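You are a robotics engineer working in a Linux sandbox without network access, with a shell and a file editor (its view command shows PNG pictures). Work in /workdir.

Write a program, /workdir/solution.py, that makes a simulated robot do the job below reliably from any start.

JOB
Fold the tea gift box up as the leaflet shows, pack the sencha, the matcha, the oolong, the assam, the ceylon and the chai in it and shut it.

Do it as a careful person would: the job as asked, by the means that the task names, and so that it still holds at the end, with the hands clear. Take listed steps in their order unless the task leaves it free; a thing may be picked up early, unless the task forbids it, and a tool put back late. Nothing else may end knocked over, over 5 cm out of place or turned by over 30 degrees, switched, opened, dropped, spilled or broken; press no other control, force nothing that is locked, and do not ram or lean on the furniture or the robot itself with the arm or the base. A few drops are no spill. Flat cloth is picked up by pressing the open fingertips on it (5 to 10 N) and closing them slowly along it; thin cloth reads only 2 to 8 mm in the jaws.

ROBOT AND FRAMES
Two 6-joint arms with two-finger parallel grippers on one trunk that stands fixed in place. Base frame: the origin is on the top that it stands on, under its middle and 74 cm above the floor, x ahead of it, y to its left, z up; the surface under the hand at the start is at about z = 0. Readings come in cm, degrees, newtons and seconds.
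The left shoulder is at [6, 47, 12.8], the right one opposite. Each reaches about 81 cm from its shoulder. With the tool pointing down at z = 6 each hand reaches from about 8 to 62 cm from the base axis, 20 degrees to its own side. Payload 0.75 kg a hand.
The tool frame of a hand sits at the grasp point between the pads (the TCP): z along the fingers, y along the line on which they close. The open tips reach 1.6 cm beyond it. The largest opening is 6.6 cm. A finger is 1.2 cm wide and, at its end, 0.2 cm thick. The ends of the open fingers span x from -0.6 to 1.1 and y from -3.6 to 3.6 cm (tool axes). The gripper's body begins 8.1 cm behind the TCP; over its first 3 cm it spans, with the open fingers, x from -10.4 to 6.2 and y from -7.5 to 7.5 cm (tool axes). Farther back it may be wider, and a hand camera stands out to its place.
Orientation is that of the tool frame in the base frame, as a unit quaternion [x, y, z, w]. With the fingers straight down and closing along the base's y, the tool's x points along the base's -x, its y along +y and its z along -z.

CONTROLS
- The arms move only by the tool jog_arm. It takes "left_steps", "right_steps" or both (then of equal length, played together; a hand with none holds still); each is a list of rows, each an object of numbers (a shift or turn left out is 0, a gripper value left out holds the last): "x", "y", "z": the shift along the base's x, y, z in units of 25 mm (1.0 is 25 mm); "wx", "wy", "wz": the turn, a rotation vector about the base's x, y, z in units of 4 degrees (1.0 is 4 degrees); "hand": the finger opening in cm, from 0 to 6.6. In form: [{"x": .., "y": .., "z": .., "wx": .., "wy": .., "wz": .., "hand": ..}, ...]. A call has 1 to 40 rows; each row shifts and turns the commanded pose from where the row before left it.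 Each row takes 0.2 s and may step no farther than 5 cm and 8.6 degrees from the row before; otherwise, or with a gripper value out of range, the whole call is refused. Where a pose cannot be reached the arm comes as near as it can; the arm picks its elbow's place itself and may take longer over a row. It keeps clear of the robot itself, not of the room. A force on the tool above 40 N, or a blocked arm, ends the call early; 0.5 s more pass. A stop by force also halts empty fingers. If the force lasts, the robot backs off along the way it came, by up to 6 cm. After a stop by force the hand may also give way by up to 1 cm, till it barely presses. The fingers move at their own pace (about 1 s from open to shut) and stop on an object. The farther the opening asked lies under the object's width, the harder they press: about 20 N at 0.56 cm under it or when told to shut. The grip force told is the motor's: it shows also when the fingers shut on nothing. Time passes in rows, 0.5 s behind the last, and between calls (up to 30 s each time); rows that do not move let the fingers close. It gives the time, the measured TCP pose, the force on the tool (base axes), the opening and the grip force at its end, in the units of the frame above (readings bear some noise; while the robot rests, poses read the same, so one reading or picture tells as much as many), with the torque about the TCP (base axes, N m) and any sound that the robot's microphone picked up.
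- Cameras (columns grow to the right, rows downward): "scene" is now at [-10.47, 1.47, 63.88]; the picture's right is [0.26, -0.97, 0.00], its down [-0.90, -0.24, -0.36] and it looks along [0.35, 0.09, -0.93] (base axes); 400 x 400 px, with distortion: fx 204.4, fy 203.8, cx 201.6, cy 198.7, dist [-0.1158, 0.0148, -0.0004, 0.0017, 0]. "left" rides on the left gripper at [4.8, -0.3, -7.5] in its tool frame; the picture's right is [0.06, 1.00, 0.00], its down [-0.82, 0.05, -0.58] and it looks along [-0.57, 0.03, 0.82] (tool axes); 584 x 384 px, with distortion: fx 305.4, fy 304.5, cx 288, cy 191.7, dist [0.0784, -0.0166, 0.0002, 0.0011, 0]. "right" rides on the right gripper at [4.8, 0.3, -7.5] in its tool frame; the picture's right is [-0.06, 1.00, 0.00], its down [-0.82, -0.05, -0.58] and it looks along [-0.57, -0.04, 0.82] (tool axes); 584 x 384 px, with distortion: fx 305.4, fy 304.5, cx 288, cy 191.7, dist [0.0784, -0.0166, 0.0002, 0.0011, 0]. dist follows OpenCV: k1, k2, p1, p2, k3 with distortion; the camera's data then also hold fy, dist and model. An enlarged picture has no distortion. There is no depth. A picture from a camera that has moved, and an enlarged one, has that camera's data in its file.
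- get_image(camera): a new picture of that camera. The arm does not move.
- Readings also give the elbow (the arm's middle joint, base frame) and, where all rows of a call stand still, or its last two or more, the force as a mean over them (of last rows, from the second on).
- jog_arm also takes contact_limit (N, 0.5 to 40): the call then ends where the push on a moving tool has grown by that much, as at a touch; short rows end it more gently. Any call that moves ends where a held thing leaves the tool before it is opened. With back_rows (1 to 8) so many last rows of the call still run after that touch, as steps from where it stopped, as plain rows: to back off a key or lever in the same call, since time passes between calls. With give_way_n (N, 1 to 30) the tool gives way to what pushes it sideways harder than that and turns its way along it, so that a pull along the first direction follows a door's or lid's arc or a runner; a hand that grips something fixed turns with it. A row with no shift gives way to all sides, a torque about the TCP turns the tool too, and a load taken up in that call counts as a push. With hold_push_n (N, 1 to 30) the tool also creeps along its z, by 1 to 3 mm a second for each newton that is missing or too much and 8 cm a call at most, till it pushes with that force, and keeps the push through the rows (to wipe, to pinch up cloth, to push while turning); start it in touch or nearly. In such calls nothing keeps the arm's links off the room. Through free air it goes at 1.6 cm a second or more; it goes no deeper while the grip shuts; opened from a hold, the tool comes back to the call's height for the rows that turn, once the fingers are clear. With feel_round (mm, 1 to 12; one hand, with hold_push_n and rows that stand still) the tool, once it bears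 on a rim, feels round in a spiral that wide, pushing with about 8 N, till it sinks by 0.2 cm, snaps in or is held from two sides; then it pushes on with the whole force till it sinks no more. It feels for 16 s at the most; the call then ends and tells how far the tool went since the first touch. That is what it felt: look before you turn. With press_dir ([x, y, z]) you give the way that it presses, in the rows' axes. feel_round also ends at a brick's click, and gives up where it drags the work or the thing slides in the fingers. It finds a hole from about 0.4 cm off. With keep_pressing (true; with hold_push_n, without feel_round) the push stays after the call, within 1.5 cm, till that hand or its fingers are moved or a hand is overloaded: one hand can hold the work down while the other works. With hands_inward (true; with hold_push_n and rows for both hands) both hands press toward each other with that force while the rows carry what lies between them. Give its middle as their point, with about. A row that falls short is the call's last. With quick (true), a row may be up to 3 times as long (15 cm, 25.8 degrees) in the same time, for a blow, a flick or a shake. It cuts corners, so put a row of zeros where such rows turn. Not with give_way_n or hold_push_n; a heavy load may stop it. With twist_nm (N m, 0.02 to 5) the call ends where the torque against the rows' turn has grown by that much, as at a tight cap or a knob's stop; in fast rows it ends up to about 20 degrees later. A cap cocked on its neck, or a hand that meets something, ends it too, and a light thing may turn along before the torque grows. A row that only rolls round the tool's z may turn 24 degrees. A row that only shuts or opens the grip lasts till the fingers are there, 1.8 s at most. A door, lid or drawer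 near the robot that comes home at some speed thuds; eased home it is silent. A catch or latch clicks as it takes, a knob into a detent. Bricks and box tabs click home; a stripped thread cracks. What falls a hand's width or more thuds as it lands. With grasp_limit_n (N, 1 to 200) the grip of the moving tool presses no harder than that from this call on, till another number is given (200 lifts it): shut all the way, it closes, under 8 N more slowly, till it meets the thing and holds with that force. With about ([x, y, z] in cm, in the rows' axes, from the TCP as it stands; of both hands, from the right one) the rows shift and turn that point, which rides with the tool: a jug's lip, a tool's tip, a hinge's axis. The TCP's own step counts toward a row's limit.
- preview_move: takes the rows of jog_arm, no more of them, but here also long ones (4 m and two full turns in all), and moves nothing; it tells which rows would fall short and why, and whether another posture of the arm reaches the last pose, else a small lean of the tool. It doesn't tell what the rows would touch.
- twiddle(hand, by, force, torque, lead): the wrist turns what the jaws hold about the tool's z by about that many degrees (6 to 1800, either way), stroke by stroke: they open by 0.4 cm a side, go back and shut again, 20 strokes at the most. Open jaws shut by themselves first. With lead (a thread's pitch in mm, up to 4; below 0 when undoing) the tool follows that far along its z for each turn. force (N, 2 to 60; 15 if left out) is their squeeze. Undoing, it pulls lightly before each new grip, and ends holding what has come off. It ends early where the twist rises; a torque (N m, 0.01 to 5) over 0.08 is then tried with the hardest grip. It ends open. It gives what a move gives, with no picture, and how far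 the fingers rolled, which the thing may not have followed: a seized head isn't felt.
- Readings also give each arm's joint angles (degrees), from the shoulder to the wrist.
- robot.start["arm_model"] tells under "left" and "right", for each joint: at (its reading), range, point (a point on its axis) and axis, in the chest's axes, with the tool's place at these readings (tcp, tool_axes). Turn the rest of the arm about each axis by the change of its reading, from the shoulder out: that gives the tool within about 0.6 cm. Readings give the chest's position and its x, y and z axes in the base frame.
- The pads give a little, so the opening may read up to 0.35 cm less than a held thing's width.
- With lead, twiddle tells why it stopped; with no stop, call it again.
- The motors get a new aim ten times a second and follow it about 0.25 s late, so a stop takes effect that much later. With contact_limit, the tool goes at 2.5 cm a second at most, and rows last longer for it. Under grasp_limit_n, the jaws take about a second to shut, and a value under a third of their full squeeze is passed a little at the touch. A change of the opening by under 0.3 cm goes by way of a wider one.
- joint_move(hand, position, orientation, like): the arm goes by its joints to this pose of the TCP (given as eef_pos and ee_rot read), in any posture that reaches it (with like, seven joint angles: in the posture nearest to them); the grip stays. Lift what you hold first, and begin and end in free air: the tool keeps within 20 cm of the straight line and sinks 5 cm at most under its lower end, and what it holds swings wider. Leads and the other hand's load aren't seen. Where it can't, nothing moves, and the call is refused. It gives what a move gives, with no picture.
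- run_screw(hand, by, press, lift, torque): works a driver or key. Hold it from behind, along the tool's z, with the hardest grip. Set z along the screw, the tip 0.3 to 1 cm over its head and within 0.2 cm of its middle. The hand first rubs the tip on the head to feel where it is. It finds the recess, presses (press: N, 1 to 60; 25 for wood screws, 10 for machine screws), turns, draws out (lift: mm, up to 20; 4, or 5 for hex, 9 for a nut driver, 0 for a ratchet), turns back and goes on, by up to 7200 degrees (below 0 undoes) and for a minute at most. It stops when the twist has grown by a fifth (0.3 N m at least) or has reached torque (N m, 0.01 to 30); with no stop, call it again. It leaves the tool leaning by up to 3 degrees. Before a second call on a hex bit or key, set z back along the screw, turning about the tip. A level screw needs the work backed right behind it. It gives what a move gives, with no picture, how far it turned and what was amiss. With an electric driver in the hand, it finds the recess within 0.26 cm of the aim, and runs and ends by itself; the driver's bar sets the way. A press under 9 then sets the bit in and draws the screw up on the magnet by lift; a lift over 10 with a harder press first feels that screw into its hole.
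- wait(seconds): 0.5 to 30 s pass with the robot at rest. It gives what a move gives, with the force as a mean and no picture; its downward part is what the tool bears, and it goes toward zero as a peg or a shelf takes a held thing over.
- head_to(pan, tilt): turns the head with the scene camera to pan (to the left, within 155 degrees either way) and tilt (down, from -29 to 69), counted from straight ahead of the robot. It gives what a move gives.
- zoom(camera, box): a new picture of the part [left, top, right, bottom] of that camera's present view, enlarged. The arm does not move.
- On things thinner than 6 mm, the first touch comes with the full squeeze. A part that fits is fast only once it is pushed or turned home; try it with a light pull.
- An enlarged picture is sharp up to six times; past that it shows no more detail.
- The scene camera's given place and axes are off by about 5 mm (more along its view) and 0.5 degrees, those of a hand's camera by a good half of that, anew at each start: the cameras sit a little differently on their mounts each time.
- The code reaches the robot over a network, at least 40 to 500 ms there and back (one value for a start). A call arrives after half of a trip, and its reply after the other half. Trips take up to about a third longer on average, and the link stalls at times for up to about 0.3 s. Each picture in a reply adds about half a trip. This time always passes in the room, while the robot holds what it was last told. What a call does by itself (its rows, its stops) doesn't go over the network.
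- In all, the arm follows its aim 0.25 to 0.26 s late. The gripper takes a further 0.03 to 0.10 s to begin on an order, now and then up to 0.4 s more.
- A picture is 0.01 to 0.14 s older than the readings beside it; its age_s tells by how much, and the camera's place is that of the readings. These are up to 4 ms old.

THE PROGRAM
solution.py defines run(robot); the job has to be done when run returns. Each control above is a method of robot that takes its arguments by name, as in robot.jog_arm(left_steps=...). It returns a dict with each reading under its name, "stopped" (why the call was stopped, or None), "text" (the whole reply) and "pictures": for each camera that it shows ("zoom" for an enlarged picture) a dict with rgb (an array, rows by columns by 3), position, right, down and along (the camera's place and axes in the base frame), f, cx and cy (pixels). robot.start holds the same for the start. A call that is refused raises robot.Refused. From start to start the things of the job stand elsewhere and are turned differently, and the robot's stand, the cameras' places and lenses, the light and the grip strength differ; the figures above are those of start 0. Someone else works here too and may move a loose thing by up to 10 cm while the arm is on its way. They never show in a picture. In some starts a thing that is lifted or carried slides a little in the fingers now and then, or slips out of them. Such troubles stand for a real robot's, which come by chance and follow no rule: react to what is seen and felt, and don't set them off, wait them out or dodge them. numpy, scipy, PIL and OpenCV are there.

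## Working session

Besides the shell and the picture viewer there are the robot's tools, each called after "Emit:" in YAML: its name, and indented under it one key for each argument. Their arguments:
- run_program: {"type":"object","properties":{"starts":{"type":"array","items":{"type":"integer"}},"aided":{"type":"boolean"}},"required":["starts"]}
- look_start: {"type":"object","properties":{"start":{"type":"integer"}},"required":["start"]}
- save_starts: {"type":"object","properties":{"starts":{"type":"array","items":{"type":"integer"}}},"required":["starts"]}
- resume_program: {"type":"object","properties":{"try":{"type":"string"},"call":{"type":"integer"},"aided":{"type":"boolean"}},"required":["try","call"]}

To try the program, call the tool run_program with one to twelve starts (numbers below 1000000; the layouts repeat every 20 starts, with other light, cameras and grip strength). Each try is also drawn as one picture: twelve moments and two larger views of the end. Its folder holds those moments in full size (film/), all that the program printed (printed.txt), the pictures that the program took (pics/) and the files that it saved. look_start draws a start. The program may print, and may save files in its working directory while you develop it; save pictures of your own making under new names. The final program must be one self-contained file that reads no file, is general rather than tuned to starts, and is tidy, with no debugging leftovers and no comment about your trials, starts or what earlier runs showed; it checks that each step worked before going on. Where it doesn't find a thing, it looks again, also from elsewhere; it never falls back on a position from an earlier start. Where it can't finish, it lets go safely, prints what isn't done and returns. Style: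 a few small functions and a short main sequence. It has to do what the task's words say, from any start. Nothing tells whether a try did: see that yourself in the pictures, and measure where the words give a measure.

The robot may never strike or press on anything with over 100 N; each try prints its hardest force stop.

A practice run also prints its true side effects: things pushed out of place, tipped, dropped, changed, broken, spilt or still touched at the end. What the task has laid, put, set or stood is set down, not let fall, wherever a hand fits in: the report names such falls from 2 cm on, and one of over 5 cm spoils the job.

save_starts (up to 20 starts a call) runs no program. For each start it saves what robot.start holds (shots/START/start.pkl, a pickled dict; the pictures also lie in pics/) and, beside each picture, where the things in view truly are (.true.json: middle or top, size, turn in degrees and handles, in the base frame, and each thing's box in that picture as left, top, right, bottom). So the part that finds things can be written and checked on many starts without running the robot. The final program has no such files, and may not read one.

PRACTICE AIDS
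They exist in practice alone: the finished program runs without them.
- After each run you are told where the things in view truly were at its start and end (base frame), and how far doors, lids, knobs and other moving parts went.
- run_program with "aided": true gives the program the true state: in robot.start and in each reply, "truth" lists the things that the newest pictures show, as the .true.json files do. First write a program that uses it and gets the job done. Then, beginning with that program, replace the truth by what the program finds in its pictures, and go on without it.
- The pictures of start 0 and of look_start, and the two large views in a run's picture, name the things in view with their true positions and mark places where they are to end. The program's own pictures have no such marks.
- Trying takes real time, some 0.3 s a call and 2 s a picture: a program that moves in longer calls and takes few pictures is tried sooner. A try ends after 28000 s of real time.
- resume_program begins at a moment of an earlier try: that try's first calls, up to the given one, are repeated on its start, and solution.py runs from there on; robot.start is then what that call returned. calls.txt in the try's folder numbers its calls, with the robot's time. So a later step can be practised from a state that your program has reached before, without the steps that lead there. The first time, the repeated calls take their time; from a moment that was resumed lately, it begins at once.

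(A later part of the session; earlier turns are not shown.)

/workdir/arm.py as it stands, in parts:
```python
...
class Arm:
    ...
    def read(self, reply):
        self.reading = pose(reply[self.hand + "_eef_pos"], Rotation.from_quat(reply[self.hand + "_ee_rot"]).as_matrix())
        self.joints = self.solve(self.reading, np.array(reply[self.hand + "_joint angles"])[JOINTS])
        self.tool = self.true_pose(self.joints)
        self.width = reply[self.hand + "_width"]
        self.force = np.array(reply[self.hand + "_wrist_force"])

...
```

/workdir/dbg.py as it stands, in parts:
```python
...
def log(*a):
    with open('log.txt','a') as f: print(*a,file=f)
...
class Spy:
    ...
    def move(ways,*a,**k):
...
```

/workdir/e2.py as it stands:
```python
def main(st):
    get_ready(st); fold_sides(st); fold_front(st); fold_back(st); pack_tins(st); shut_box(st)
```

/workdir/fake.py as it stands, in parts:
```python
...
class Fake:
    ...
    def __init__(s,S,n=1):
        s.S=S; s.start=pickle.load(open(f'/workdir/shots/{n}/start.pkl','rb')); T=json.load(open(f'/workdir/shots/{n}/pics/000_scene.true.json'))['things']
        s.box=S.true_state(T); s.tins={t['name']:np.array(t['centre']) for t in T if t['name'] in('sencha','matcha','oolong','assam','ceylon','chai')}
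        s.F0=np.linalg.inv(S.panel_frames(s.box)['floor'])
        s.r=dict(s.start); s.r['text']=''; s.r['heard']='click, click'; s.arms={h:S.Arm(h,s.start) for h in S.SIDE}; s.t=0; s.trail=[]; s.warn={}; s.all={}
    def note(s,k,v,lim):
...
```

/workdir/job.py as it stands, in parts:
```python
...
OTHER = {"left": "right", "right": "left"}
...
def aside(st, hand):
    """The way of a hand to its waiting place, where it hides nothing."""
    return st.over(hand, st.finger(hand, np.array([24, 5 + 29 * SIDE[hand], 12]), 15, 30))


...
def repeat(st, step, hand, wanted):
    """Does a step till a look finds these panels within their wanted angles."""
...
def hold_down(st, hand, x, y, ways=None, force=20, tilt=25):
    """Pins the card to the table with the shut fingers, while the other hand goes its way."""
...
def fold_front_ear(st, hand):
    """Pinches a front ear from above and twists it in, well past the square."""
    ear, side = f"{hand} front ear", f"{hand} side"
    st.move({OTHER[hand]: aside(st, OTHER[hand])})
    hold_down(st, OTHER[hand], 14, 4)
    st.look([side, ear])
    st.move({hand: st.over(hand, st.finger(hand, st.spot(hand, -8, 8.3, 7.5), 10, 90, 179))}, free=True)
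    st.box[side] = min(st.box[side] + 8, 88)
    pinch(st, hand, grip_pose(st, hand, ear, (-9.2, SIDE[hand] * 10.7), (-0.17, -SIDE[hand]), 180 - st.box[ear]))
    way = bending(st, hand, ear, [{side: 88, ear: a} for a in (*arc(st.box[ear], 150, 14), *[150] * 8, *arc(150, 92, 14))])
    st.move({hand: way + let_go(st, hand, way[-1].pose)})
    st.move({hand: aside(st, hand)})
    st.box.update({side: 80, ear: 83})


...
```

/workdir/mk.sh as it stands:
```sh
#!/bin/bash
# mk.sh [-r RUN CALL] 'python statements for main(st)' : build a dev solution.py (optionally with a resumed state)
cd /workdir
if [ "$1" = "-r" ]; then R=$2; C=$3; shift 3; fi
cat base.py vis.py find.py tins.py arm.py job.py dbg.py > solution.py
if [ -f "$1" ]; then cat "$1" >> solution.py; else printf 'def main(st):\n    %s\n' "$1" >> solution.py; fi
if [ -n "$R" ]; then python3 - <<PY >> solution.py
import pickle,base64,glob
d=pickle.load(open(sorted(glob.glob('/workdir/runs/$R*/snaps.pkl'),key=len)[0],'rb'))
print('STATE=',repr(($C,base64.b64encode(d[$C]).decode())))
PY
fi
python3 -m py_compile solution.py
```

```bash
cd /workdir && sed -i "s/s.t=0; s.trail/s.t=0; s.held=None; s.trail/" fake.py && time python3 fake.py 15 4 17 | cut -c1-200
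```

```text
start 15
  straighten_ear:790 left jump -30.7;
  fold_over:725<fold_side:805 hands 2.0;
  fold_over:725<fold_side:805 hands 2.0;
  pinch:683<fold_front_ear:849 right pole 2.0;
  pinch:684<fold_front_ear:849 right pole 2.1;
  fold_front_ear:851 right pole 2.1;
  pinch:683<fold_flap:979 left limit 7.9; left leaflet 1.2;
  fold_over:725<fold_flap:984 hands 1.5;
  fold_over:725<fold_wing:998 hands 1.6;
  fold_over:725<fold_wing:998 hands 1.6;
  set_tin_down:1107 right jump -23.6;
  park:620<survey:1046 right jump -25.9;
  shut_lid:1019 left jump -25.7;
  park:620<shut_lid:1033 left jump -22.4;
time 570 []
start 4
  fold_over:725<fold_side:805 hands 2.0;
  fold_over:725<fold_side:805 hands 2.0;
  pinch:683<fold_front_ear:849 right pole 2.1;
  pinch:684<fold_front_ear:849 right pole 2.1;
  fold_front_ear:851 right pole 2.1;
  pinch:683<fold_flap:979 left limit 7.9;
  fold_over:725<fold_flap:984 hands 1.5;
  fold_over:725<fold_wing:998 hands 1.6;
  fold_over:725<fold_wing:998 hands 1.6;
  pick_tin:1097 right pole 3.2;
  set_tin_down:1107 right jump -22.2;
  park:620<survey:1046 right jump -25.7;
  shut_lid:1019 left jump -25.7; right leaflet 1.4;
  shut_lid:1021 right leaflet 1.4;
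  shut_lid:1022 right leaflet 1.3;
  park:620<shut_lid:1033 left jump -22.4;
time 571 []
start 17
  get_ready:734 right jump -32.7;
  straighten_ear:790 left jump -28.4;
  fold_over:725<fold_side:805 hands 2.0;
  fold_over:725<fold_side:805 hands 2.0;
  pinch:683<fold_front_ear:849 right pole 2.0;
  pinch:684<fold_front_ear:849 right pole 2.1;
  fold_front_ear:851 right pole 2.1;
  pinch:683<fold_flap:979 left limit 7.9;
  fold_over:725<fold_flap:984 hands 1.5;
  fold_over:725<fold_wing:998 hands 1.6;
  fold_over:725<fold_wing:998 hands 1.6;
  park:620<survey:1046 right jump -25.7;
  shut_lid:1019 left jump -25.7;
  park:620<shut_lid:1033 left jump -22.4;
time 572 []
real	0m49.374s
user	0m49.203s
sys	0m0.154s
```

```bash
cd /workdir && python3 - <<'EOF'
j=open('job.py').read()
j=j.replace('''    st.move({OTHER[hand]: aside(st, OTHER[hand])})
    hold_down(st, OTHER[hand], 14, 4)
''','''    hold_down(st, OTHER[hand], 14, 4)
''')
open('job.py','w').write(j)
EOF
./mk.sh e2.py && python3 fake.py 9 | cut -c1-200
```

```text
start 9
  straighten_ear:790 left jump -24.7;
  fold_over:725<fold_side:805 hands 2.0;
  fold_over:725<fold_side:805 hands 2.0;
  pinch:683<fold_front_ear:848 right pole 2.0;
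  pinch:684<fold_front_ear:848 right pole 2.1;
  fold_front_ear:850 right pole 2.1;
  pinch:683<fold_flap:978 left limit 7.9;
  fold_over:725<fold_flap:983 hands 1.5;
  fold_over:725<fold_wing:997 hands 1.6;
  fold_over:725<fold_wing:997 hands 1.6;
  pick_tin:1096 right pole 3.2;
  park:620<survey:1045 right jump -25.6;
  shut_lid:1018 left jump -25.7;
  park:620<shut_lid:1032 left jump -22.4;
time 566 []
```

Emit:
run_program:
  starts: [17,4,0,2,9,11,13,19]
  aided: true

```text
start 17: the program ran to its end; ended at 301 s after 124 calls; force stops 2, the hardest at 57 N; side effects: none; picture: runs/060_start17/film.png
truly, at the start (base frame, cm): tea gift box middle [17.0, 3.1, 0.2], turned -85.0 degrees; sencha middle [6.6, 30.2, 1.0], turned -122.0 degrees; tea gift box inside top [17.2, 3.2, 0.3], turned -85.0 degrees; matcha middle [3.5, -13.8, 1.0], turned -93.0 degrees; oolong middle [15.3, 30.8, 1.0], turned -103.0 degrees; assam middle [10.5, -14.8, 1.0], turned -95.0 degrees; ceylon middle [22.1, 26.4, 1.0], turned -85.0 degrees; chai middle [19.9, -14.0, 1.0], turned -94.0 degrees; tea gift box right lid wing middle [35.3, -4.8, 0.2], turned to 0.0 degrees (shut 90.0, open 0.0); tea gift box lid middle [34.3, 4.6, 0.2], turned to 0.0 degrees (shut 90.0, open 0.0); tea gift box right back ear middle [26.7, -6.5, 0.2], turned to 0.0 degrees (shut 90.0, open 0.0); box leaflet middle [53.1, 6.1, 13.4], turned -85.0 degrees; tea gift box lid flap middle [42.2, 5.2, 0.2], turned to -0.1 degrees (shut 90.0, open 0.0); tea gift box back wall middle [25.9, 3.9, 0.2], turned to 0.0 degrees (shut 90.0, open 0.0); tea gift box left lid wing middle [33.8, 13.9, 0.2], turned to 0.0 degrees (shut 90.0, open 0.0); tea gift box right side middle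 [17.9, -7.2, 0.2], turned to -0.0 degrees (shut 90.0, open 0.0)
truly, at the end (base frame, cm): tea gift box middle [15.5, 16.7, 0.2], turned -110.0 degrees; sencha middle [6.7, 30.5, 1.0], turned -123.0 degrees; tea gift box inside top [15.6, 16.7, 0.3], turned -110.0 degrees; matcha middle [3.5, -13.8, 1.0], turned -93.0 degrees; oolong middle [15.3, 30.8, 1.0], turned -103.0 degrees; assam middle [10.5, -14.8, 1.0], turned -95.0 degrees; ceylon middle [22.1, 26.5, 1.0], turned -85.0 degrees; chai middle [19.9, -14.0, 1.0], turned -94.0 degrees; tea gift box left side middle [18.4, 24.8, 2.4], turned to 79.2 degrees (shut 90.0, open 0.0); tea gift box left back ear middle [26.9, 22.7, 2.2], turned to -21.0 degrees (shut 90.0, open 0.0); tea gift box left lid wing middle [35.2, 19.7, 0.2], turned to 0.4 degrees (shut 90.0, open 0.0); tea gift box inner wall middle [8.3, 19.3, 5.7], turned to 33.9 degrees (shut 90.0, open 0.0); tea gift box back wall middle [23.9, 13.7, 0.2], turned to 0.0 degrees (shut 90.0, open 0.0); tea gift box wall top middle [6.6, 19.9, 4.0], turned to 55.1 degrees (shut 90.0, open 0.0); tea gift box front wall middle [7.8, 19.4, 1.9], turned to 50.3 degrees (shut 90.0, open 0.0); orange t-shirt middle [41.0, 52.4, 2.2], its own corners (two of the hem, then the upper outer ends) [[38.6, 57.4, 0.3], [41.6, 51.9, 0.2], [34.8, 49.1, 0.1], [52.5, 56.7, 0.2]], the middle of its top edge [44.5, 47.8, 0.2], 22% lying open
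truly, parts that move: tea gift box right lid wing turns from 90 (shut) to 0 (open) degrees: 0 at the start, 0 to 2.1 on the way, 1.2 at the end; tea gift box lid turns from 90 (shut) to 0 (open) degrees: 0 at the start, -0.3 to 2.4 on the way, -0.1 at the end; tea gift box right back ear turns from 90 (shut) to 0 (open) degrees: 0 at the start, -7.1 to 0.7 on the way, -6.9 at the end; tea gift box lid flap turns from 90 (shut) to 0 (open) degrees: -0.1 at the start, -0.1 to 0.2 on the way, 0.2 at the end; tea gift box back wall turns from 90 (shut) to 0 (open) degrees: 0 at the start, -3.3 to 14 on the way, 0 at the end; tea gift box left lid wing turns from 90 (shut) to 0 (open) degrees: 0 at the start, 0 to 0.5 on the way, 0.4 at the end; tea gift box right side turns from 90 (shut) to 0 (open) degrees: -0 at the start, -0 to 90.4 on the way, 76.3 at the end; tea gift box left side turns from 90 (shut) to 0 (open) degrees: -0 at the start, -0 to 90.1 on the way, 79.2 at the end

start 4: the program ran to its end; ended at 244 s after 99 calls; force stops 2, the hardest at 45 N; side effects: pyjama tee was pushed out of place; tea box inner is still touched; tea box left front ear is still touched; pyjama tee is still touched; picture: runs/060_start4/film.png
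truly, at the start (base frame, cm): tea gift box middle [17.0, 12.6, 0.2], turned -99.0 degrees; sencha middle [3.3, 30.6, 1.0], turned -120.0 degrees; tea gift box inside top [17.2, 12.6, 0.3], turned -99.0 degrees; matcha middle [4.3, -11.2, 1.0], turned -93.0 degrees; oolong middle [14.0, 30.2, 1.0], turned -107.0 degrees; assam middle [11.0, -11.3, 1.0], turned -81.0 degrees; ceylon middle [22.3, 29.3, 1.0], turned -107.0 degrees; chai middle [19.3, -9.5, 1.0], turned -67.0 degrees; orange t-shirt middle [41.0, 52.3, 2.2], its own corners (two of the hem, then the upper outer ends) [[38.7, 57.3, 0.3], [41.6, 51.9, 0.2], [34.8, 49.1, 0.1], [52.5, 56.7, 0.2]], the middle of its top edge [44.5, 47.8, 0.2], 22% lying open; tea gift box left lid wing middle [35.9, 19.1, 0.2], turned to 0.0 degrees (shut 90.0, open 0.0); tea gift box left back ear middle [27.4, 21.5, 0.2], turned to 0.0 degrees (shut 90.0, open 0.0); tea gift box left side middle [18.7, 22.9, 0.2], turned to -0.0 degrees (shut 90.0, open 0.0); box leaflet middle [52.7, 6.8, 13.4], turned -99.0 degrees; tea gift box lid middle [34.1, 9.8, 0.2], turned to 0.0 degrees (shut 90.0, open 0.0); tea gift box back wall middle [25.8, 11.2, 0.2], turned to 0.0 degrees (shut 90.0, open 0.0); tea gift box lid flap middle [42.0, 8.6, 0.2], turned to -0.1 degrees (shut 90.0, open 0.0)
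truly, at the end (base frame, cm): tea gift box middle [33.8, 43.8, 4.3], turned 25.0 degrees; sencha middle [3.3, 30.6, 1.0], turned -120.0 degrees; tea gift box inside top [33.7, 44.0, 4.4], turned 25.0 degrees; matcha middle [4.3, -11.2, 1.0], turned -93.0 degrees; oolong middle [14.0, 30.2, 1.0], turned -107.0 degrees; assam middle [11.0, -11.3, 1.0], turned -81.0 degrees; ceylon middle [22.3, 29.3, 1.0], turned -107.0 degrees; chai middle [19.3, -9.5, 1.0], turned -67.0 degrees; tea gift box left front ear middle [30.6, 36.1, 9.0], turned to 84.5 degrees (shut 90.0, open 0.0); tea gift box inner wall middle [36.4, 38.5, 13.3], turned to 4.0 degrees (shut 90.0, open 0.0); tea gift box wall top middle [36.5, 38.1, 10.8], turned to 4.4 degrees (shut 90.0, open 0.0); tea gift box front wall middle [36.5, 38.0, 8.2], turned to 76.9 degrees (shut 90.0, open 0.0); tea gift box left side middle [25.5, 40.6, 6.6], turned to 70.4 degrees (shut 90.0, open 0.0); tea gift box right front ear middle [41.7, 41.2, 8.6], turned to 85.4 degrees (shut 90.0, open 0.0); tea gift box right side middle [41.5, 47.9, 6.2], turned to 74.8 degrees (shut 90.0, open 0.0); tea gift box left back ear middle [21.6, 48.2, 4.3], turned to -7.9 degrees (shut 90.0, open 0.0)
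truly, parts that move: tea gift box left lid wing turns from 90 (shut) to 0 (open) degrees: 0 at the start, 0 to 0.5 on the way, 0.5 at the end; tea gift box left back ear turns from 90 (shut) to 0 (open) degrees: 0 at the start, -31.5 to 36.4 on the way, -7.9 at the end; tea gift box left side turns from 90 (shut) to 0 (open) degrees: -0 at the start, -0 to 147 on the way, 70.4 at the end; tea gift box lid turns from 90 (shut) to 0 (open) degrees: 0 at the start, -0.3 to 2.9 on the way, 0.1 at the end; tea gift box back wall turns from 90 (shut) to 0 (open) degrees: 0 at the start, -3.9 to 14.5 on the way, 2.9 at the end; tea gift box lid flap turns from 90 (shut) to 0 (open) degrees: -0.1 at the start, -0.1 to 0.2 on the way, 0.2 at the end; tea gift box right side turns from 90 (shut) to 0 (open) degrees: -0 at the start, -0 to 87.9 on the way, 74.8 at the end; tea gift box right front ear turns from 90 (shut) to 0 (open) degrees: -0 at the start, -25.3 to 125.2 on the way, 85.4 at the end

start 0: the program ran to its end; ended at 294 s after 102 calls; force stops 0; side effects: none; picture: runs/060_start0/film.png
truly, at the start (base frame, cm): tea gift box middle [16.6, 12.4, 0.2], turned -92.0 degrees; sencha middle [3.8, 29.4, 1.0], turned -82.0 degrees; tea gift box inside top [16.7, 12.4, 0.3], turned -92.0 degrees; matcha middle [5.5, -12.2, 1.0], turned -81.0 degrees; oolong middle [11.9, 30.7, 1.0], turned -87.0 degrees; assam middle [12.4, -15.6, 1.0], turned -68.0 degrees; ceylon middle [22.6, 30.3, 1.0], turned -87.0 degrees; chai middle [21.3, -9.7, 1.0], turned -67.0 degrees; tea gift box left back ear middle [25.7, 22.5, 0.2], turned to 0.0 degrees (shut 90.0, open 0.0); tea gift box left lid wing middle [34.4, 21.2, 0.2], turned to 0.0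 degrees (shut 90.0, open 0.0); orange t-shirt middle [41.0, 52.3, 2.2], its own corners (two of the hem, then the upper outer ends) [[38.7, 57.3, 0.3], [41.6, 51.9, 0.2], [34.8, 49.1, 0.1], [52.5, 56.7, 0.2]], the middle of its top edge [44.5, 47.8, 0.2], 22% lying open; tea gift box left side middle [16.9, 22.8, 0.2], turned to -0.0 degrees (shut 90.0, open 0.0); tea gift box back wall middle [25.5, 12.1, 0.2], turned to 0.0 degrees (shut 90.0, open 0.0); tea gift box lid middle [33.9, 11.8, 0.2], turned to 0.0 degrees (shut 90.0, open 0.0); tea gift box left front ear middle [7.7, 23.0, 0.2], turned to -0.0 degrees (shut 90.0, open 0.0); tea gift box lid flap middle [41.8, 11.6, 0.2], turned to -0.1 degrees (shut 90.0, open 0.0)
truly, at the end (base frame, cm): tea gift box middle [18.9, 21.6, 2.1], turned -98.0 degrees; sencha middle [3.8, 29.4, 1.0], turned -82.0 degrees; tea gift box inside top [19.1, 21.5, 2.2], turned -98.0 degrees; matcha middle [5.5, -12.2, 1.0], turned -81.0 degrees; assam middle [12.4, -15.6, 1.0], turned -68.0 degrees; chai middle [21.3, -9.7, 1.0], turned -67.0 degrees; tea gift box right back ear middle [26.5, 11.4, 3.9], turned to -8.7 degrees (shut 90.0, open 0.0); tea gift box right side middle [17.8, 12.9, 4.2], turned to 76.7 degrees (shut 90.0, open 0.0); tea gift box left back ear middle [28.8, 29.9, 4.0], turned to -26.1 degrees (shut 90.0, open 0.0); tea gift box left side middle [20.1, 30.0, 4.4], turned to 80.8 degrees (shut 90.0, open 0.0); tea gift box right lid wing middle [35.1, 9.9, 1.0], turned to 1.2 degrees (shut 90.0, open 0.0); tea gift box right front ear middle [11.4, 16.6, 5.0], turned to 77.9 degrees (shut 90.0, open 0.0); tea gift box back wall middle [27.8, 20.4, 1.8], turned to -2.7 degrees (shut 90.0, open 0.0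); tea gift box inner wall middle [11.7, 22.5, 7.8], turned to 34.6 degrees (shut 90.0, open 0.0); tea gift box left lid wing middle [37.6, 28.5, 1.1], turned to 0.6 degrees (shut 90.0, open 0.0); tea gift box front wall middle [11.0, 22.6, 4.0], turned to 51.8 degrees (shut 90.0, open 0.0)
truly, parts that move: tea gift box left back ear turns from 90 (shut) to 0 (open) degrees: 0 at the start, -30.8 to 34.5 on the way, -26.1 at the end; tea gift box left lid wing turns from 90 (shut) to 0 (open) degrees: 0 at the start, 0 to 0.6 on the way, 0.6 at the end; tea gift box left side turns from 90 (shut) to 0 (open) degrees: -0 at the start, -0 to 90.3 on the way, 80.8 at the end; tea gift box back wall turns from 90 (shut) to 0 (open) degrees: 0 at the start, -3.4 to 14.3 on the way, -2.7 at the end; tea gift box lid turns from 90 (shut) to 0 (open) degrees: 0 at the start, -0.3 to 2.5 on the way, 0 at the end; tea gift box left front ear turns from 90 (shut) to 0 (open) degrees: -0 at the start, -30.8 to 126.5 on the way, 80.2 at the end; tea gift box lid flap turns from 90 (shut) to 0 (open) degrees: -0.1 at the start, -0.1 to 0.2 on the way, 0.2 at the end; tea gift box right side turns from 90 (shut) to 0 (open) degrees: -0 at the start, -0 to 90.6 on the way, 76.7 at the end

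start 2: the program ran to its end; ended at 646 s after 301 calls; force stops 1, the hardest at 40 N; side effects: none; picture: runs/060_start2/film.png
truly, at the start (base frame, cm): tea gift box middle [16.7, 5.4, 0.2], turned -91.0 degrees; sencha middle [5.3, 26.4, 1.0], turned -97.0 degrees; tea gift box inside top [16.8, 5.4, 0.3], turned -91.0 degrees; matcha middle [4.4, -10.5, 1.0], turned -111.0 degrees; oolong middle [12.0, 27.4, 1.0], turned -90.0 degrees; assam middle [10.9, -14.1, 1.0], turned -83.0 degrees; ceylon middle [23.8, 27.2, 1.0], turned -76.0 degrees; chai middle [21.9, -13.2, 1.0], turned -77.0 degrees; tea gift box back wall middle [25.6, 5.2, 0.2], turned to 0.0 degrees (shut 90.0, open 0.0); tea gift box right back ear middle [25.3, -5.2, 0.2], turned to 0.0 degrees (shut 90.0, open 0.0); tea gift box lid middle [34.0, 5.0, 0.2], turned to 0.0 degrees (shut 90.0, open 0.0); tea gift box right lid wing middle [34.1, -4.4, 0.2], turned to 0.0 degrees (shut 90.0, open 0.0); tea gift box right side middle [16.5, -5.0, 0.2], turned to -0.0 degrees (shut 90.0, open 0.0); tea gift box lid flap middle [41.9, 4.9, 0.2], turned to -0.1 degrees (shut 90.0, open 0.0); tea gift box left lid wing middle [34.5, 14.4, 0.2], turned to 0.0 degrees (shut 90.0, open 0.0); tea gift box left back ear middle [25.8, 15.6, 0.2], turned to 0.0 degrees (shut 90.0, open 0.0)
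truly, at the end (base frame, cm): tea gift box middle [13.7, 7.7, 0.2], turned -109.0 degrees; sencha middle [13.5, 12.6, 1.3], turned -121.0 degrees; tea gift box inside top [13.9, 7.7, 0.3], turned -109.0 degrees; matcha middle [9.8, 3.8, 1.3], turned -137.0 degrees; oolong middle [17.5, 10.7, 1.3], turned -109.0 degrees; assam middle [14.4, 1.8, 1.3], turned -99.0 degrees; ceylon middle [11.6, 8.4, 1.3], turned -91.0 degrees; chai middle [16.2, 6.1, 1.3], turned -94.0 degrees; tea gift box left lid wing middle [26.3, 12.1, 10.1], turned to 72.7 degrees (shut 90.0, open 0.0); tea gift box right lid wing middle [21.0, -3.1, 10.1], turned to 85.5 degrees (shut 90.0, open 0.0); tea gift box left side middle [16.4, 15.5, 2.4], turned to 88.7 degrees (shut 90.0, open 0.0); tea gift box left back ear middle [21.4, 11.1, 2.5], turned to 93.8 degrees (shut 90.0, open 0.0); orange t-shirt middle [41.0, 52.3, 2.2], its own corners (two of the hem, then the upper outer ends) [[38.7, 57.3, 0.3], [41.6, 51.9, 0.2], [34.8, 49.1, 0.1], [52.5, 56.7, 0.2]], the middle of its top edge [44.5, 47.8, 0.2], 22% lying open; tea gift box right back ear middle [17.8, 0.3, 2.4], turned to 89.5 degrees (shut 90.0, open 0.0); tea gift box lid flap middle [25.4, 3.7, 15.6], turned to 88.8 degrees (shut 90.0, open 0.0); tea gift box lid middle [24.9, 3.9, 9.2], turned to 21.8 degrees (shut 90.0, open 0.0)
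truly, parts that move: tea gift box back wall turns from 90 (shut) to 0 (open) degrees: 0 at the start, -3.6 to 47.3 on the way, 47.3 at the end; tea gift box right back ear turns from 90 (shut) to 0 (open) degrees: 0 at the start, -3.5 to 115.2 on the way, 89.5 at the end; tea gift box lid turns from 90 (shut) to 0 (open) degrees: 0 at the start, -0.9 to 43.4 on the way, 21.8 at the end; tea gift box right lid wing turns from 90 (shut) to 0 (open) degrees: 0 at the start, 0 to 86.2 on the way, 85.5 at the end; tea gift box right side turns from 90 (shut) to 0 (open) degrees: -0 at the start, -0 to 90.7 on the way, 88.8 at the end; tea gift box lid flap turns from 90 (shut) to 0 (open) degrees: -0.1 at the start, -0.1 to 96.3 on the way, 88.8 at the end; tea gift box left lid wing turns from 90 (shut) to 0 (open) degrees: 0 at the start, 0 to 82.5 on the way, 72.7 at the end; tea gift box left back ear turns from 90 (shut) to 0 (open) degrees: 0 at the start, -8.4 to 133.6 on the way, 93.8 at the end

start 9: the program ran to its end; ended at 239 s after 95 calls; force stops 1, the hardest at 40 N; side effects: tea box roll is still touched; tea box inner is still touched; tea box left front ear is still touched; picture: runs/060_start9/film.png
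truly, at the start (base frame, cm): tea gift box middle [16.4, 7.4, 0.2], turned -87.0 degrees; sencha middle [3.7, 28.0, 1.0], turned -62.0 degrees; tea gift box inside top [16.6, 7.4, 0.3], turned -87.0 degrees; matcha middle [4.8, -10.9, 1.0], turned -66.0 degrees; oolong middle [12.0, 28.9, 1.0], turned -84.0 degrees; assam middle [11.6, -16.1, 1.0], turned -84.0 degrees; ceylon middle [19.9, 25.7, 1.0], turned -79.0 degrees; chai middle [24.8, -14.8, 1.0], turned -73.0 degrees; orange t-shirt middle [41.0, 52.3, 2.2], its own corners (two of the hem, then the upper outer ends) [[38.7, 57.3, 0.3], [41.6, 51.9, 0.2], [34.8, 49.1, 0.1], [52.5, 56.7, 0.2]], the middle of its top edge [44.5, 47.8, 0.2], 22% lying open; tea gift box left lid wing middle [33.4, 17.8, 0.2], turned to 0.0 degrees (shut 90.0, open 0.0); tea gift box left back ear middle [24.6, 18.3, 0.2], turned to 0.0 degrees (shut 90.0, open 0.0); tea gift box left side middle [15.8, 17.8, 0.2], turned to -0.0 degrees (shut 90.0, open 0.0); box leaflet middle [52.5, 9.5, 13.4], turned -87.0 degrees; tea gift box lid middle [33.7, 8.4, 0.2], turned to 0.0 degrees (shut 90.0, open 0.0); tea gift box back wall middle [25.3, 7.9, 0.2], turned to 0.0 degrees (shut 90.0, open 0.0); tea gift box lid flap middle [41.6, 8.8, 0.2], turned to -0.1 degrees (shut 90.0, open 0.0)
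truly, at the end (base frame, cm): tea gift box middle [30.7, 36.6, 9.6], turned -39.0 degrees; sencha middle [3.3, 28.8, 1.0], turned -55.0 degrees; matcha middle [4.8, -10.9, 1.0], turned -66.0 degrees; oolong middle [12.0, 28.9, 1.0], turned -84.0 degrees; assam middle [11.6, -16.1, 1.0], turned -84.0 degrees; ceylon middle [19.9, 25.7, 1.0], turned -79.0 degrees; chai middle [24.8, -14.8, 1.0], turned -73.0 degrees; tea gift box left front ear middle [23.7, 35.5, 15.5], turned to 88.9 degrees (shut 90.0, open 0.0); tea gift box wall top middle [28.6, 31.6, 16.0], turned to 2.8 degrees (shut 90.0, open 0.0); tea gift box inner wall middle [29.6, 31.9, 18.3], turned to 2.0 degrees (shut 90.0, open 0.0); tea gift box front wall middle [27.8, 31.5, 13.6], turned to 87.8 degrees (shut 90.0, open 0.0); tea gift box left side middle [24.8, 42.1, 13.7], turned to 74.8 degrees (shut 90.0, open 0.0); tea gift box right front ear middle [32.8, 28.2, 12.7], turned to 88.9 degrees (shut 90.0, open 0.0); tea gift box left back ear middle [28.5, 49.6, 11.3], turned to -29.7 degrees (shut 90.0, open 0.0); tea gift box right side middle [38.1, 31.5, 9.5], turned to 73.9 degrees (shut 90.0, open 0.0); tea gift box back wall middle [35.6, 43.7, 7.2], turned to 2.6 degrees (shut 90.0, open 0.0)
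truly, parts that move: tea gift box left lid wing turns from 90 (shut) to 0 (open) degrees: 0 at the start, 0 to 0.5 on the way, 0.5 at the end; tea gift box left back ear turns from 90 (shut) to 0 (open) degrees: 0 at the start, -30.7 to 33.8 on the way, -29.7 at the end; tea gift box left side turns from 90 (shut) to 0 (open) degrees: -0 at the start, -0 to 87.5 on the way, 74.8 at the end; tea gift box lid turns from 90 (shut) to 0 (open) degrees: 0 at the start, -0.2 to 3.1 on the way, 0.1 at the end; tea gift box back wall turns from 90 (shut) to 0 (open) degrees: 0 at the start, -4.2 to 14.3 on the way, 2.6 at the end; tea gift box lid flap turns from 90 (shut) to 0 (open) degrees: -0.1 at the start, -0.1 to 0.1 on the way, 0.1 at the end; tea gift box right side turns from 90 (shut) to 0 (open) degrees: -0 at the start, -0 to 88.9 on the way, 73.9 at the end; tea gift box right front ear turns from 90 (shut) to 0 (open) degrees: -0 at the start, -24.3 to 127.7 on the way, 88.9 at the end

start 11: the program ran to its end; ended at 676 s after 288 calls; force stops 0; side effects: none; picture: runs/060_start11/film.png
truly, at the start (base frame, cm): tea gift box middle [17.5, 3.8, 0.2], turned -98.0 degrees; sencha middle [7.2, 28.4, 1.0], turned -105.0 degrees; tea gift box inside top [17.6, 3.8, 0.3], turned -98.0 degrees; matcha middle [3.5, -15.3, 1.0], turned -119.0 degrees; oolong middle [13.8, 29.3, 1.0], turned -90.0 degrees; assam middle [13.1, -15.5, 1.0], turned -81.0 degrees; ceylon middle [19.6, 28.6, 1.0], turned -100.0 degrees; chai middle [21.5, -15.5, 1.0], turned -62.0 degrees; tea gift box lid middle [34.6, 1.4, 0.2], turned to 0.0 degrees (shut 90.0, open 0.0); box leaflet middle [53.3, -1.3, 13.4], turned -98.0 degrees; tea gift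 box right lid wing middle [33.5, -8.0, 0.2], turned to 0.0 degrees (shut 90.0, open 0.0); tea gift box lid flap middle [42.5, 0.2, 0.2], turned to -0.1 degrees (shut 90.0, open 0.0); tea gift box back wall middle [26.3, 2.6, 0.2], turned to 0.0 degrees (shut 90.0, open 0.0); tea gift box right back ear middle [24.7, -7.7, 0.2], turned to 0.0 degrees (shut 90.0, open 0.0); tea gift box left lid wing middle [36.2, 10.6, 0.2], turned to 0.0 degrees (shut 90.0, open 0.0); tea gift box left back ear middle [27.7, 12.9, 0.2], turned to 0.0 degrees (shut 90.0, open 0.0)
truly, at the end (base frame, cm): tea gift box middle [13.7, 8.8, 0.2], turned -96.0 degrees; assam middle [15.5, 3.9, 1.3], turned -84.0 degrees; ceylon middle [11.7, 9.3, 1.3], turned -103.0 degrees; tea gift box left lid wing middle [14.9, 16.5, 3.9], turned to 87.5 degrees (shut 90.0, open 0.0); tea gift box left side middle [14.6, 16.9, 2.4], turned to 89.5 degrees (shut 90.0, open 0.0); orange t-shirt middle [41.0, 52.4, 2.2], its own corners (two of the hem, then the upper outer ends) [[38.6, 57.4, 0.3], [41.6, 51.9, 0.2], [34.8, 49.1, 0.1], [52.5, 56.7, 0.2]], the middle of its top edge [44.5, 47.8, 0.2], 22% lying open; tea gift box lid middle [14.6, 8.7, 5.6], turned to 85.1 degrees (shut 90.0, open 0.0); tea gift box back wall middle [20.5, 8.0, 2.4], turned to 86.4 degrees (shut 90.0, open 0.0); tea gift box right lid wing middle [13.2, 1.0, 3.9], turned to 87.5 degrees (shut 90.0, open 0.0); tea gift box right back ear middle [19.4, 2.5, 2.4], turned to 89.3 degrees (shut 90.0, open 0.0); tea gift box right side middle [12.9, 0.7, 2.4], turned to 89.5 degrees (shut 90.0, open 0.0); tea gift box lid flap middle [8.3, 9.4, 4.7], turned to 91.3 degrees (shut 90.0, open 0.0); tea gift box wall top middle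 [7.4, 9.5, 4.7], turned to 85.6 degrees (shut 90.0, open 0.0); tea gift box inner wall middle [7.8, 9.4, 2.5], turned to 93.5 degrees (shut 90.0, open 0.0); tea gift box front wall middle [7.1, 9.5, 2.4], turned to 89.4 degrees (shut 90.0, open 0.0); tea gift box right front ear middle [6.9, 4.2, 2.4], turned to 89.6 degrees (shut 90.0, open 0.0)
truly, parts that move: tea gift box lid turns from 90 (shut) to 0 (open) degrees: 0 at the start, -0.5 to 93.6 on the way, 85.1 at the end; tea gift box right lid wing turns from 90 (shut) to 0 (open) degrees: 0 at the start, 0 to 102.4 on the way, 87.5 at the end; tea gift box lid flap turns from 90 (shut) to 0 (open) degrees: -0.1 at the start, -0.1 to 114.1 on the way, 91.3 at the end; tea gift box back wall turns from 90 (shut) to 0 (open) degrees: 0 at the start, -4.2 to 86.4 on the way, 86.4 at the end; tea gift box right back ear turns from 90 (shut) to 0 (open) degrees: 0 at the start, -9.9 to 93.4 on the way, 89.3 at the end; tea gift box left lid wing turns from 90 (shut) to 0 (open) degrees: 0 at the start, 0 to 87.5 on the way, 87.5 at the end; tea gift box left back ear turns from 90 (shut) to 0 (open) degrees: 0 at the start, -23.4 to 95.1 on the way, 89.3 at the end; tea gift box right side turns from 90 (shut) to 0 (open) degrees: -0 at the start, -0 to 90.6 on the way, 89.5 at the end

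start 13: the program ran to its end; ended at 313 s after 111 calls; force stops 0; side effects: pyjama tee was pushed out of place; picture: runs/060_start13/film.png
truly, at the start (base frame, cm): tea gift box middle [16.5, 4.8, 0.2], turned -97.0 degrees; sencha middle [5.3, 27.3, 1.0], turned -110.0 degrees; tea gift box inside top [16.6, 4.8, 0.3], turned -97.0 degrees; matcha middle [2.6, -10.8, 1.0], turned -93.0 degrees; oolong middle [12.5, 29.1, 1.0], turned -69.0 degrees; assam middle [10.7, -16.1, 1.0], turned -100.0 degrees; ceylon middle [19.4, 29.3, 1.0], turned -93.0 degrees; chai middle [24.0, -14.8, 1.0], turned -103.0 degrees; tea gift box back wall middle [25.3, 3.8, 0.2], turned to 0.0 degrees (shut 90.0, open 0.0); tea gift box lid middle [33.7, 2.7, 0.2], turned to 0.0 degrees (shut 90.0, open 0.0); tea gift box right lid wing middle [32.8, -6.6, 0.2], turned to 0.0 degrees (shut 90.0, open 0.0); tea gift box right back ear middle [24.0, -6.6, 0.2], turned to 0.0 degrees (shut 90.0, open 0.0); tea gift box lid flap middle [41.5, 1.8, 0.2], turned to -0.1 degrees (shut 90.0, open 0.0); tea gift box left lid wing middle [35.1, 12.0, 0.2], turned to 0.0 degrees (shut 90.0, open 0.0); tea gift box right side middle [15.2, -5.5, 0.2], turned to -0.0 degrees (shut 90.0, open 0.0); tea gift box left back ear middle [26.5, 14.1, 0.2], turned to 0.0 degrees (shut 90.0, open 0.0)
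truly, at the end (base frame, cm): tea gift box middle [33.3, 40.3, 0.4], turned 8.0 degrees; sencha middle [4.6, 29.2, 1.0], turned -89.0 degrees; tea gift box inside top [33.3, 40.4, 0.5], turned 8.0 degrees; matcha middle [2.6, -10.8, 1.0], turned -93.0 degrees; oolong middle [12.5, 29.1, 1.0], turned -69.0 degrees; assam middle [10.7, -16.1, 1.0], turned -100.0 degrees; ceylon middle [19.4, 29.3, 1.0], turned -93.0 degrees; chai middle [24.0, -14.8, 1.0], turned -103.0 degrees; tea gift box left front ear middle [28.6, 32.7, 3.2], turned to 79.6 degrees (shut 90.0, open 0.0); tea gift box left side middle [24.9, 39.1, 2.8], turned to 78.9 degrees (shut 90.0, open 0.0); tea gift box inner wall middle [34.5, 32.9, 5.8], turned to 37.9 degrees (shut 90.0, open 0.0); tea gift box wall top middle [34.8, 31.0, 4.2], turned to 55.4 degrees (shut 90.0, open 0.0); tea gift box front wall middle [34.5, 32.3, 2.1], turned to 51.5 degrees (shut 90.0, open 0.0); tea gift box left back ear middle [22.8, 47.5, 2.6], turned to -20.5 degrees (shut 90.0, open 0.0); tea gift box right front ear middle [40.3, 34.2, 3.0], turned to 76.9 degrees (shut 90.0, open 0.0); tea gift box back wall middle [32.1, 49.1, 0.4], turned to 0.3 degrees (shut 90.0, open 0.0)
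truly, parts that move: tea gift box back wall turns from 90 (shut) to 0 (open) degrees: 0 at the start, -3 to 14.4 on the way, 0.3 at the end; tea gift box lid turns from 90 (shut) to 0 (open) degrees: 0 at the start, -0.3 to 2.2 on the way, 0 at the end; tea gift box right lid wing turns from 90 (shut) to 0 (open) degrees: 0 at the start, 0 to 2.1 on the way, 1.3 at the end; tea gift box right back ear turns from 90 (shut) to 0 (open) degrees: 0 at the start, -8.7 to 0.6 on the way, -8.6 at the end; tea gift box lid flap turns from 90 (shut) to 0 (open) degrees: -0.1 at the start, -0.1 to 0.1 on the way, 0.1 at the end; tea gift box left lid wing turns from 90 (shut) to 0 (open) degrees: 0 at the start, 0 to 0.5 on the way, 0.5 at the end; tea gift box right side turns from 90 (shut) to 0 (open) degrees: -0 at the start, -0 to 90.5 on the way, 76.5 at the end; tea gift box left back ear turns from 90 (shut) to 0 (open) degrees: 0 at the start, -21.3 to 25.3 on the way, -20.5 at the end

start 19: the program ran to its end; ended at 241 s after 100 calls; force stops 2, the hardest at 42 N; side effects: pyjama tee was pushed out of place; tea box inner is still touched; pyjama tee is still touched; picture: runs/060_start19/film.png
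truly, at the start (base frame, cm): tea gift box middle [17.0, 12.0, 0.2], turned -90.0 degrees; sencha middle [4.1, 28.8, 1.0], turned -78.0 degrees; tea gift box inside top [17.2, 12.0, 0.3], turned -90.0 degrees; matcha middle [4.3, -9.8, 1.0], turned -133.0 degrees; oolong middle [11.0, 30.8, 1.0], turned -69.0 degrees; assam middle [13.5, -10.3, 1.0], turned -88.0 degrees; ceylon middle [24.2, 29.9, 1.0], turned -94.0 degrees; chai middle [23.3, -10.5, 1.0], turned -100.0 degrees; tea gift box left back ear middle [25.9, 22.3, 0.2], turned to 0.0 degrees (shut 90.0, open 0.0); orange t-shirt middle [41.0, 52.3, 2.2], its own corners (two of the hem, then the upper outer ends) [[38.7, 57.3, 0.3], [41.6, 51.9, 0.2], [34.8, 49.1, 0.1], [52.5, 56.7, 0.2]], the middle of its top edge [44.5, 47.8, 0.2], 22% lying open; tea gift box left lid wing middle [34.6, 21.2, 0.2], turned to 0.0 degrees (shut 90.0, open 0.0); tea gift box left side middle [17.0, 22.4, 0.2], turned to -0.0 degrees (shut 90.0, open 0.0); tea gift box back wall middle [25.9, 11.9, 0.2], turned to 0.0 degrees (shut 90.0, open 0.0); tea gift box lid middle [34.3, 11.9, 0.2], turned to 0.0 degrees (shut 90.0, open 0.0); box leaflet middle [53.2, 11.8, 13.4], turned -90.0 degrees; tea gift box left front ear middle [7.9, 22.4, 0.2], turned to -0.0 degrees (shut 90.0, open 0.0)
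truly, at the end (base frame, cm): tea gift box middle [33.0, 42.8, 3.5], turned 23.0 degrees; sencha middle [3.9, 28.9, 1.0], turned -77.0 degrees; tea gift box inside top [32.9, 43.0, 3.6], turned 23.0 degrees; matcha middle [4.3, -9.8, 1.0], turned -133.0 degrees; oolong middle [11.0, 30.8, 1.0], turned -69.0 degrees; assam middle [13.5, -10.3, 1.0], turned -88.0 degrees; ceylon middle [24.2, 29.9, 1.0], turned -94.0 degrees; chai middle [23.3, -10.5, 1.0], turned -100.0 degrees; tea gift box left front ear middle [29.8, 35.4, 8.3], turned to 86.2 degrees (shut 90.0, open 0.0); tea gift box inner wall middle [35.7, 37.8, 12.3], turned to 4.0 degrees (shut 90.0, open 0.0); tea gift box wall top middle [35.7, 37.3, 9.8], turned to 4.4 degrees (shut 90.0, open 0.0); tea gift box front wall middle [35.7, 37.1, 7.2], turned to 80.5 degrees (shut 90.0, open 0.0); tea gift box left side middle [24.8, 39.9, 6.2], turned to 72.4 degrees (shut 90.0, open 0.0); tea gift box right front ear middle [40.9, 40.0, 7.4], turned to 86.7 degrees (shut 90.0, open 0.0); tea gift box right side middle [40.9, 46.7, 5.1], turned to 75.6 degrees (shut 90.0, open 0.0); tea gift box left back ear middle [21.0, 47.6, 4.1], turned to -9.7 degrees (shut 90.0, open 0.0)
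truly, parts that move: tea gift box left back ear turns from 90 (shut) to 0 (open) degrees: 0 at the start, -32.6 to 37.4 on the way, -9.7 at the end; tea gift box left lid wing turns from 90 (shut) to 0 (open) degrees: 0 at the start, 0 to 0.4 on the way, 0.4 at the end; tea gift box left side turns from 90 (shut) to 0 (open) degrees: -0 at the start, -0 to 147.3 on the way, 72.4 at the end; tea gift box back wall turns from 90 (shut) to 0 (open) degrees: 0 at the start, -4.4 to 14.5 on the way, 3.3 at the end; tea gift box lid turns from 90 (shut) to 0 (open) degrees: 0 at the start, -0.3 to 3.3 on the way, 0.1 at the end; tea gift box left front ear turns from 90 (shut) to 0 (open) degrees: -0 at the start, -32.5 to 114 on the way, 86.2 at the end; tea gift box right side turns from 90 (shut) to 0 (open) degrees: -0 at the start, -0 to 87.2 on the way, 75.6 at the end; tea gift box right front ear turns from 90 (shut) to 0 (open) degrees: -0 at the start, -20 to 125.2 on the way, 86.7 at the end
```

```bash
cd /workdir; cat > summ.py <<'EOF'
"""summ.py RUN [from-step]: per start, the steps with the truth after them"""
import sys,glob,re
for d in sorted(glob.glob(f'/workdir/runs/{int(sys.argv[1]):03d}_*')):
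    print('##',d.split('/')[-1]); out=[]; state={}
    AB={'lift_ear':'lift','wedge_side':'wedge','straighten_ear':'str','fold_side':'side','fold_front_ear':'fear','sweep_back_ear':'bear','raise_front':'raise','roll_front':'roll','lock_front':'lock','raise_back':'back','fold_flap':'flap','fold_wing':'wing','shut_lid':'shut','pack_tin':'tin'}
    for l in open(d+'/log.txt'):
        l=l.rstrip()
        if l.startswith('=='):
            w=l.split()
            if w[1] in('pick_tin','set_tin_down'): continue
            out.append(' ['+AB.get(w[1],w[1])+(' '+w[2][:2] if w[1]=='pack_tin' else '')+w[-1]+']')
        elif l.startswith('!!'): out.append('!'+l.split(':')[1][:22])
        elif 'STOP' in l and 'left the tool' not in l: out.append('STOP')
        elif ' look BAD' in l or 'survey BAD' in l: out.append('BAD'+l.split()[0])
        elif l.startswith(('FAILURE','DONE')): out.append(l)
    print(' '.join(out))
EOF
python3 summ.py 60
```

```text
## 060_start0
 [wedge#11]  [lift#11]  [str#23]  [side#27]  [seesaw#33]  [side#45]  [fear#54]  [fear#63]  [raise#72]  [roll#84] ! the inner wall doesn'  [back_off#97] BAD#100  [roll#100] ! a move was stopped  [back_off#101] ! a move was stopped FAILURE a move was stopped
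## 060_start11
 [wedge#11]  [lift#11]  [str#23]  [side#27]  [seesaw#33]  [side#45]  [fear#54]  [fear#63]  [raise#72]  [roll#86]  [lock#97]  [bear#112]  [bear#118]  [back#124]  [flap#136]  [wing#144]  [wing#152]  [tin se#163]  [tin ma#177]  [tin oo#191]  [tin as#203]  [tin ce#217]  [tin ch#231]  [shut#245] BAD#260  [shut#260]  [shut#273] DONE
## 060_start13
 [wedge#11]  [lift#11]  [str#23]  [side#27]  [seesaw#33]  [side#45]  [fear#54]  [fear#63]  [raise#72]  [roll#84] ! the inner wall doesn'  [back_off#96] BAD#99  [bear#99] ! a move was stopped  [back_off#100] BAD#103  [bear#103] ! a move was stopped  [back_off#104]  [bear#107] ! a move was stopped  [back_off#108] FAILURE the right back ear panel won't fold
## 060_start17
 [wedge#11]  [lift#11]  [str#23]  [side#27]  [seesaw#35]  [side#47]  [fear#57]  [fear#66]  [raise#76]  [roll#90] ! the inner wall doesn'  [back_off#105]  [roll#108] STOP ! a move was stopped  [back_off#113]  [roll#116] STOP ! a move was stopped  [back_off#121] FAILURE the front panel won't fold
## 060_start19
 [wedge#11]  [lift#11]  [str#23]  [side#27] STOP ! a move was stopped  [back_off#33]  [seesaw#36]  [side#49]  [fear#58]  [fear#67]  [raise#77] STOP ! a move was stopped  [back_off#90] BAD#93  [roll#93] ! a move was stopped  [back_off#94] BAD#98  [bear#98] ! a move was stopped  [back_off#99] ! a move was stopped FAILURE a move was stopped
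## 060_start2
 [wedge#11]  [lift#11]  [lift#18]  [wedge#29]  [str#34]  [str#38]  [str#42]  [side#46] STOP ! a move was stopped  [back_off#50]  [side#53]  [seesaw#62]  [side#74]  [fear#84]  [fear#93]  [raise#103]  [roll#118]  [lock#128]  [bear#137]  [bear#143]  [back#150]  [flap#161]  [wing#170]  [wing#177]  [tin se#189]  [tin ma#203]  [tin oo#217]  [tin as#231]  [tin ce#243]  [tin ch#257]  [shut#271] BAD#286  [shut#286] BAD#301 DONE
## 060_start4
 [wedge#11]  [lift#11]  [str#23]  [side#27] STOP ! a move was stopped  [back_off#33]  [seesaw#36]  [side#49]  [fear#58]  [fear#67]  [raise#77] STOP ! a move was stopped  [back_off#89] BAD#92  [roll#92] ! a move was stopped  [back_off#94] BAD#97  [bear#97] ! a move was stopped  [back_off#98] ! a move was stopped FAILURE a move was stopped
## 060_start9
 [wedge#11]  [lift#11]  [str#23]  [side#27]  [seesaw#33]  [side#45]  [fear#54]  [fear#63]  [raise#72] STOP ! a move was stopped  [back_off#84] BAD#87  [roll#87] ! a move was stopped  [back_off#88] BAD#93  [roll#93] ! a move was stopped  [back_off#94] ! a move was stopped FAILURE a move was stopped
```

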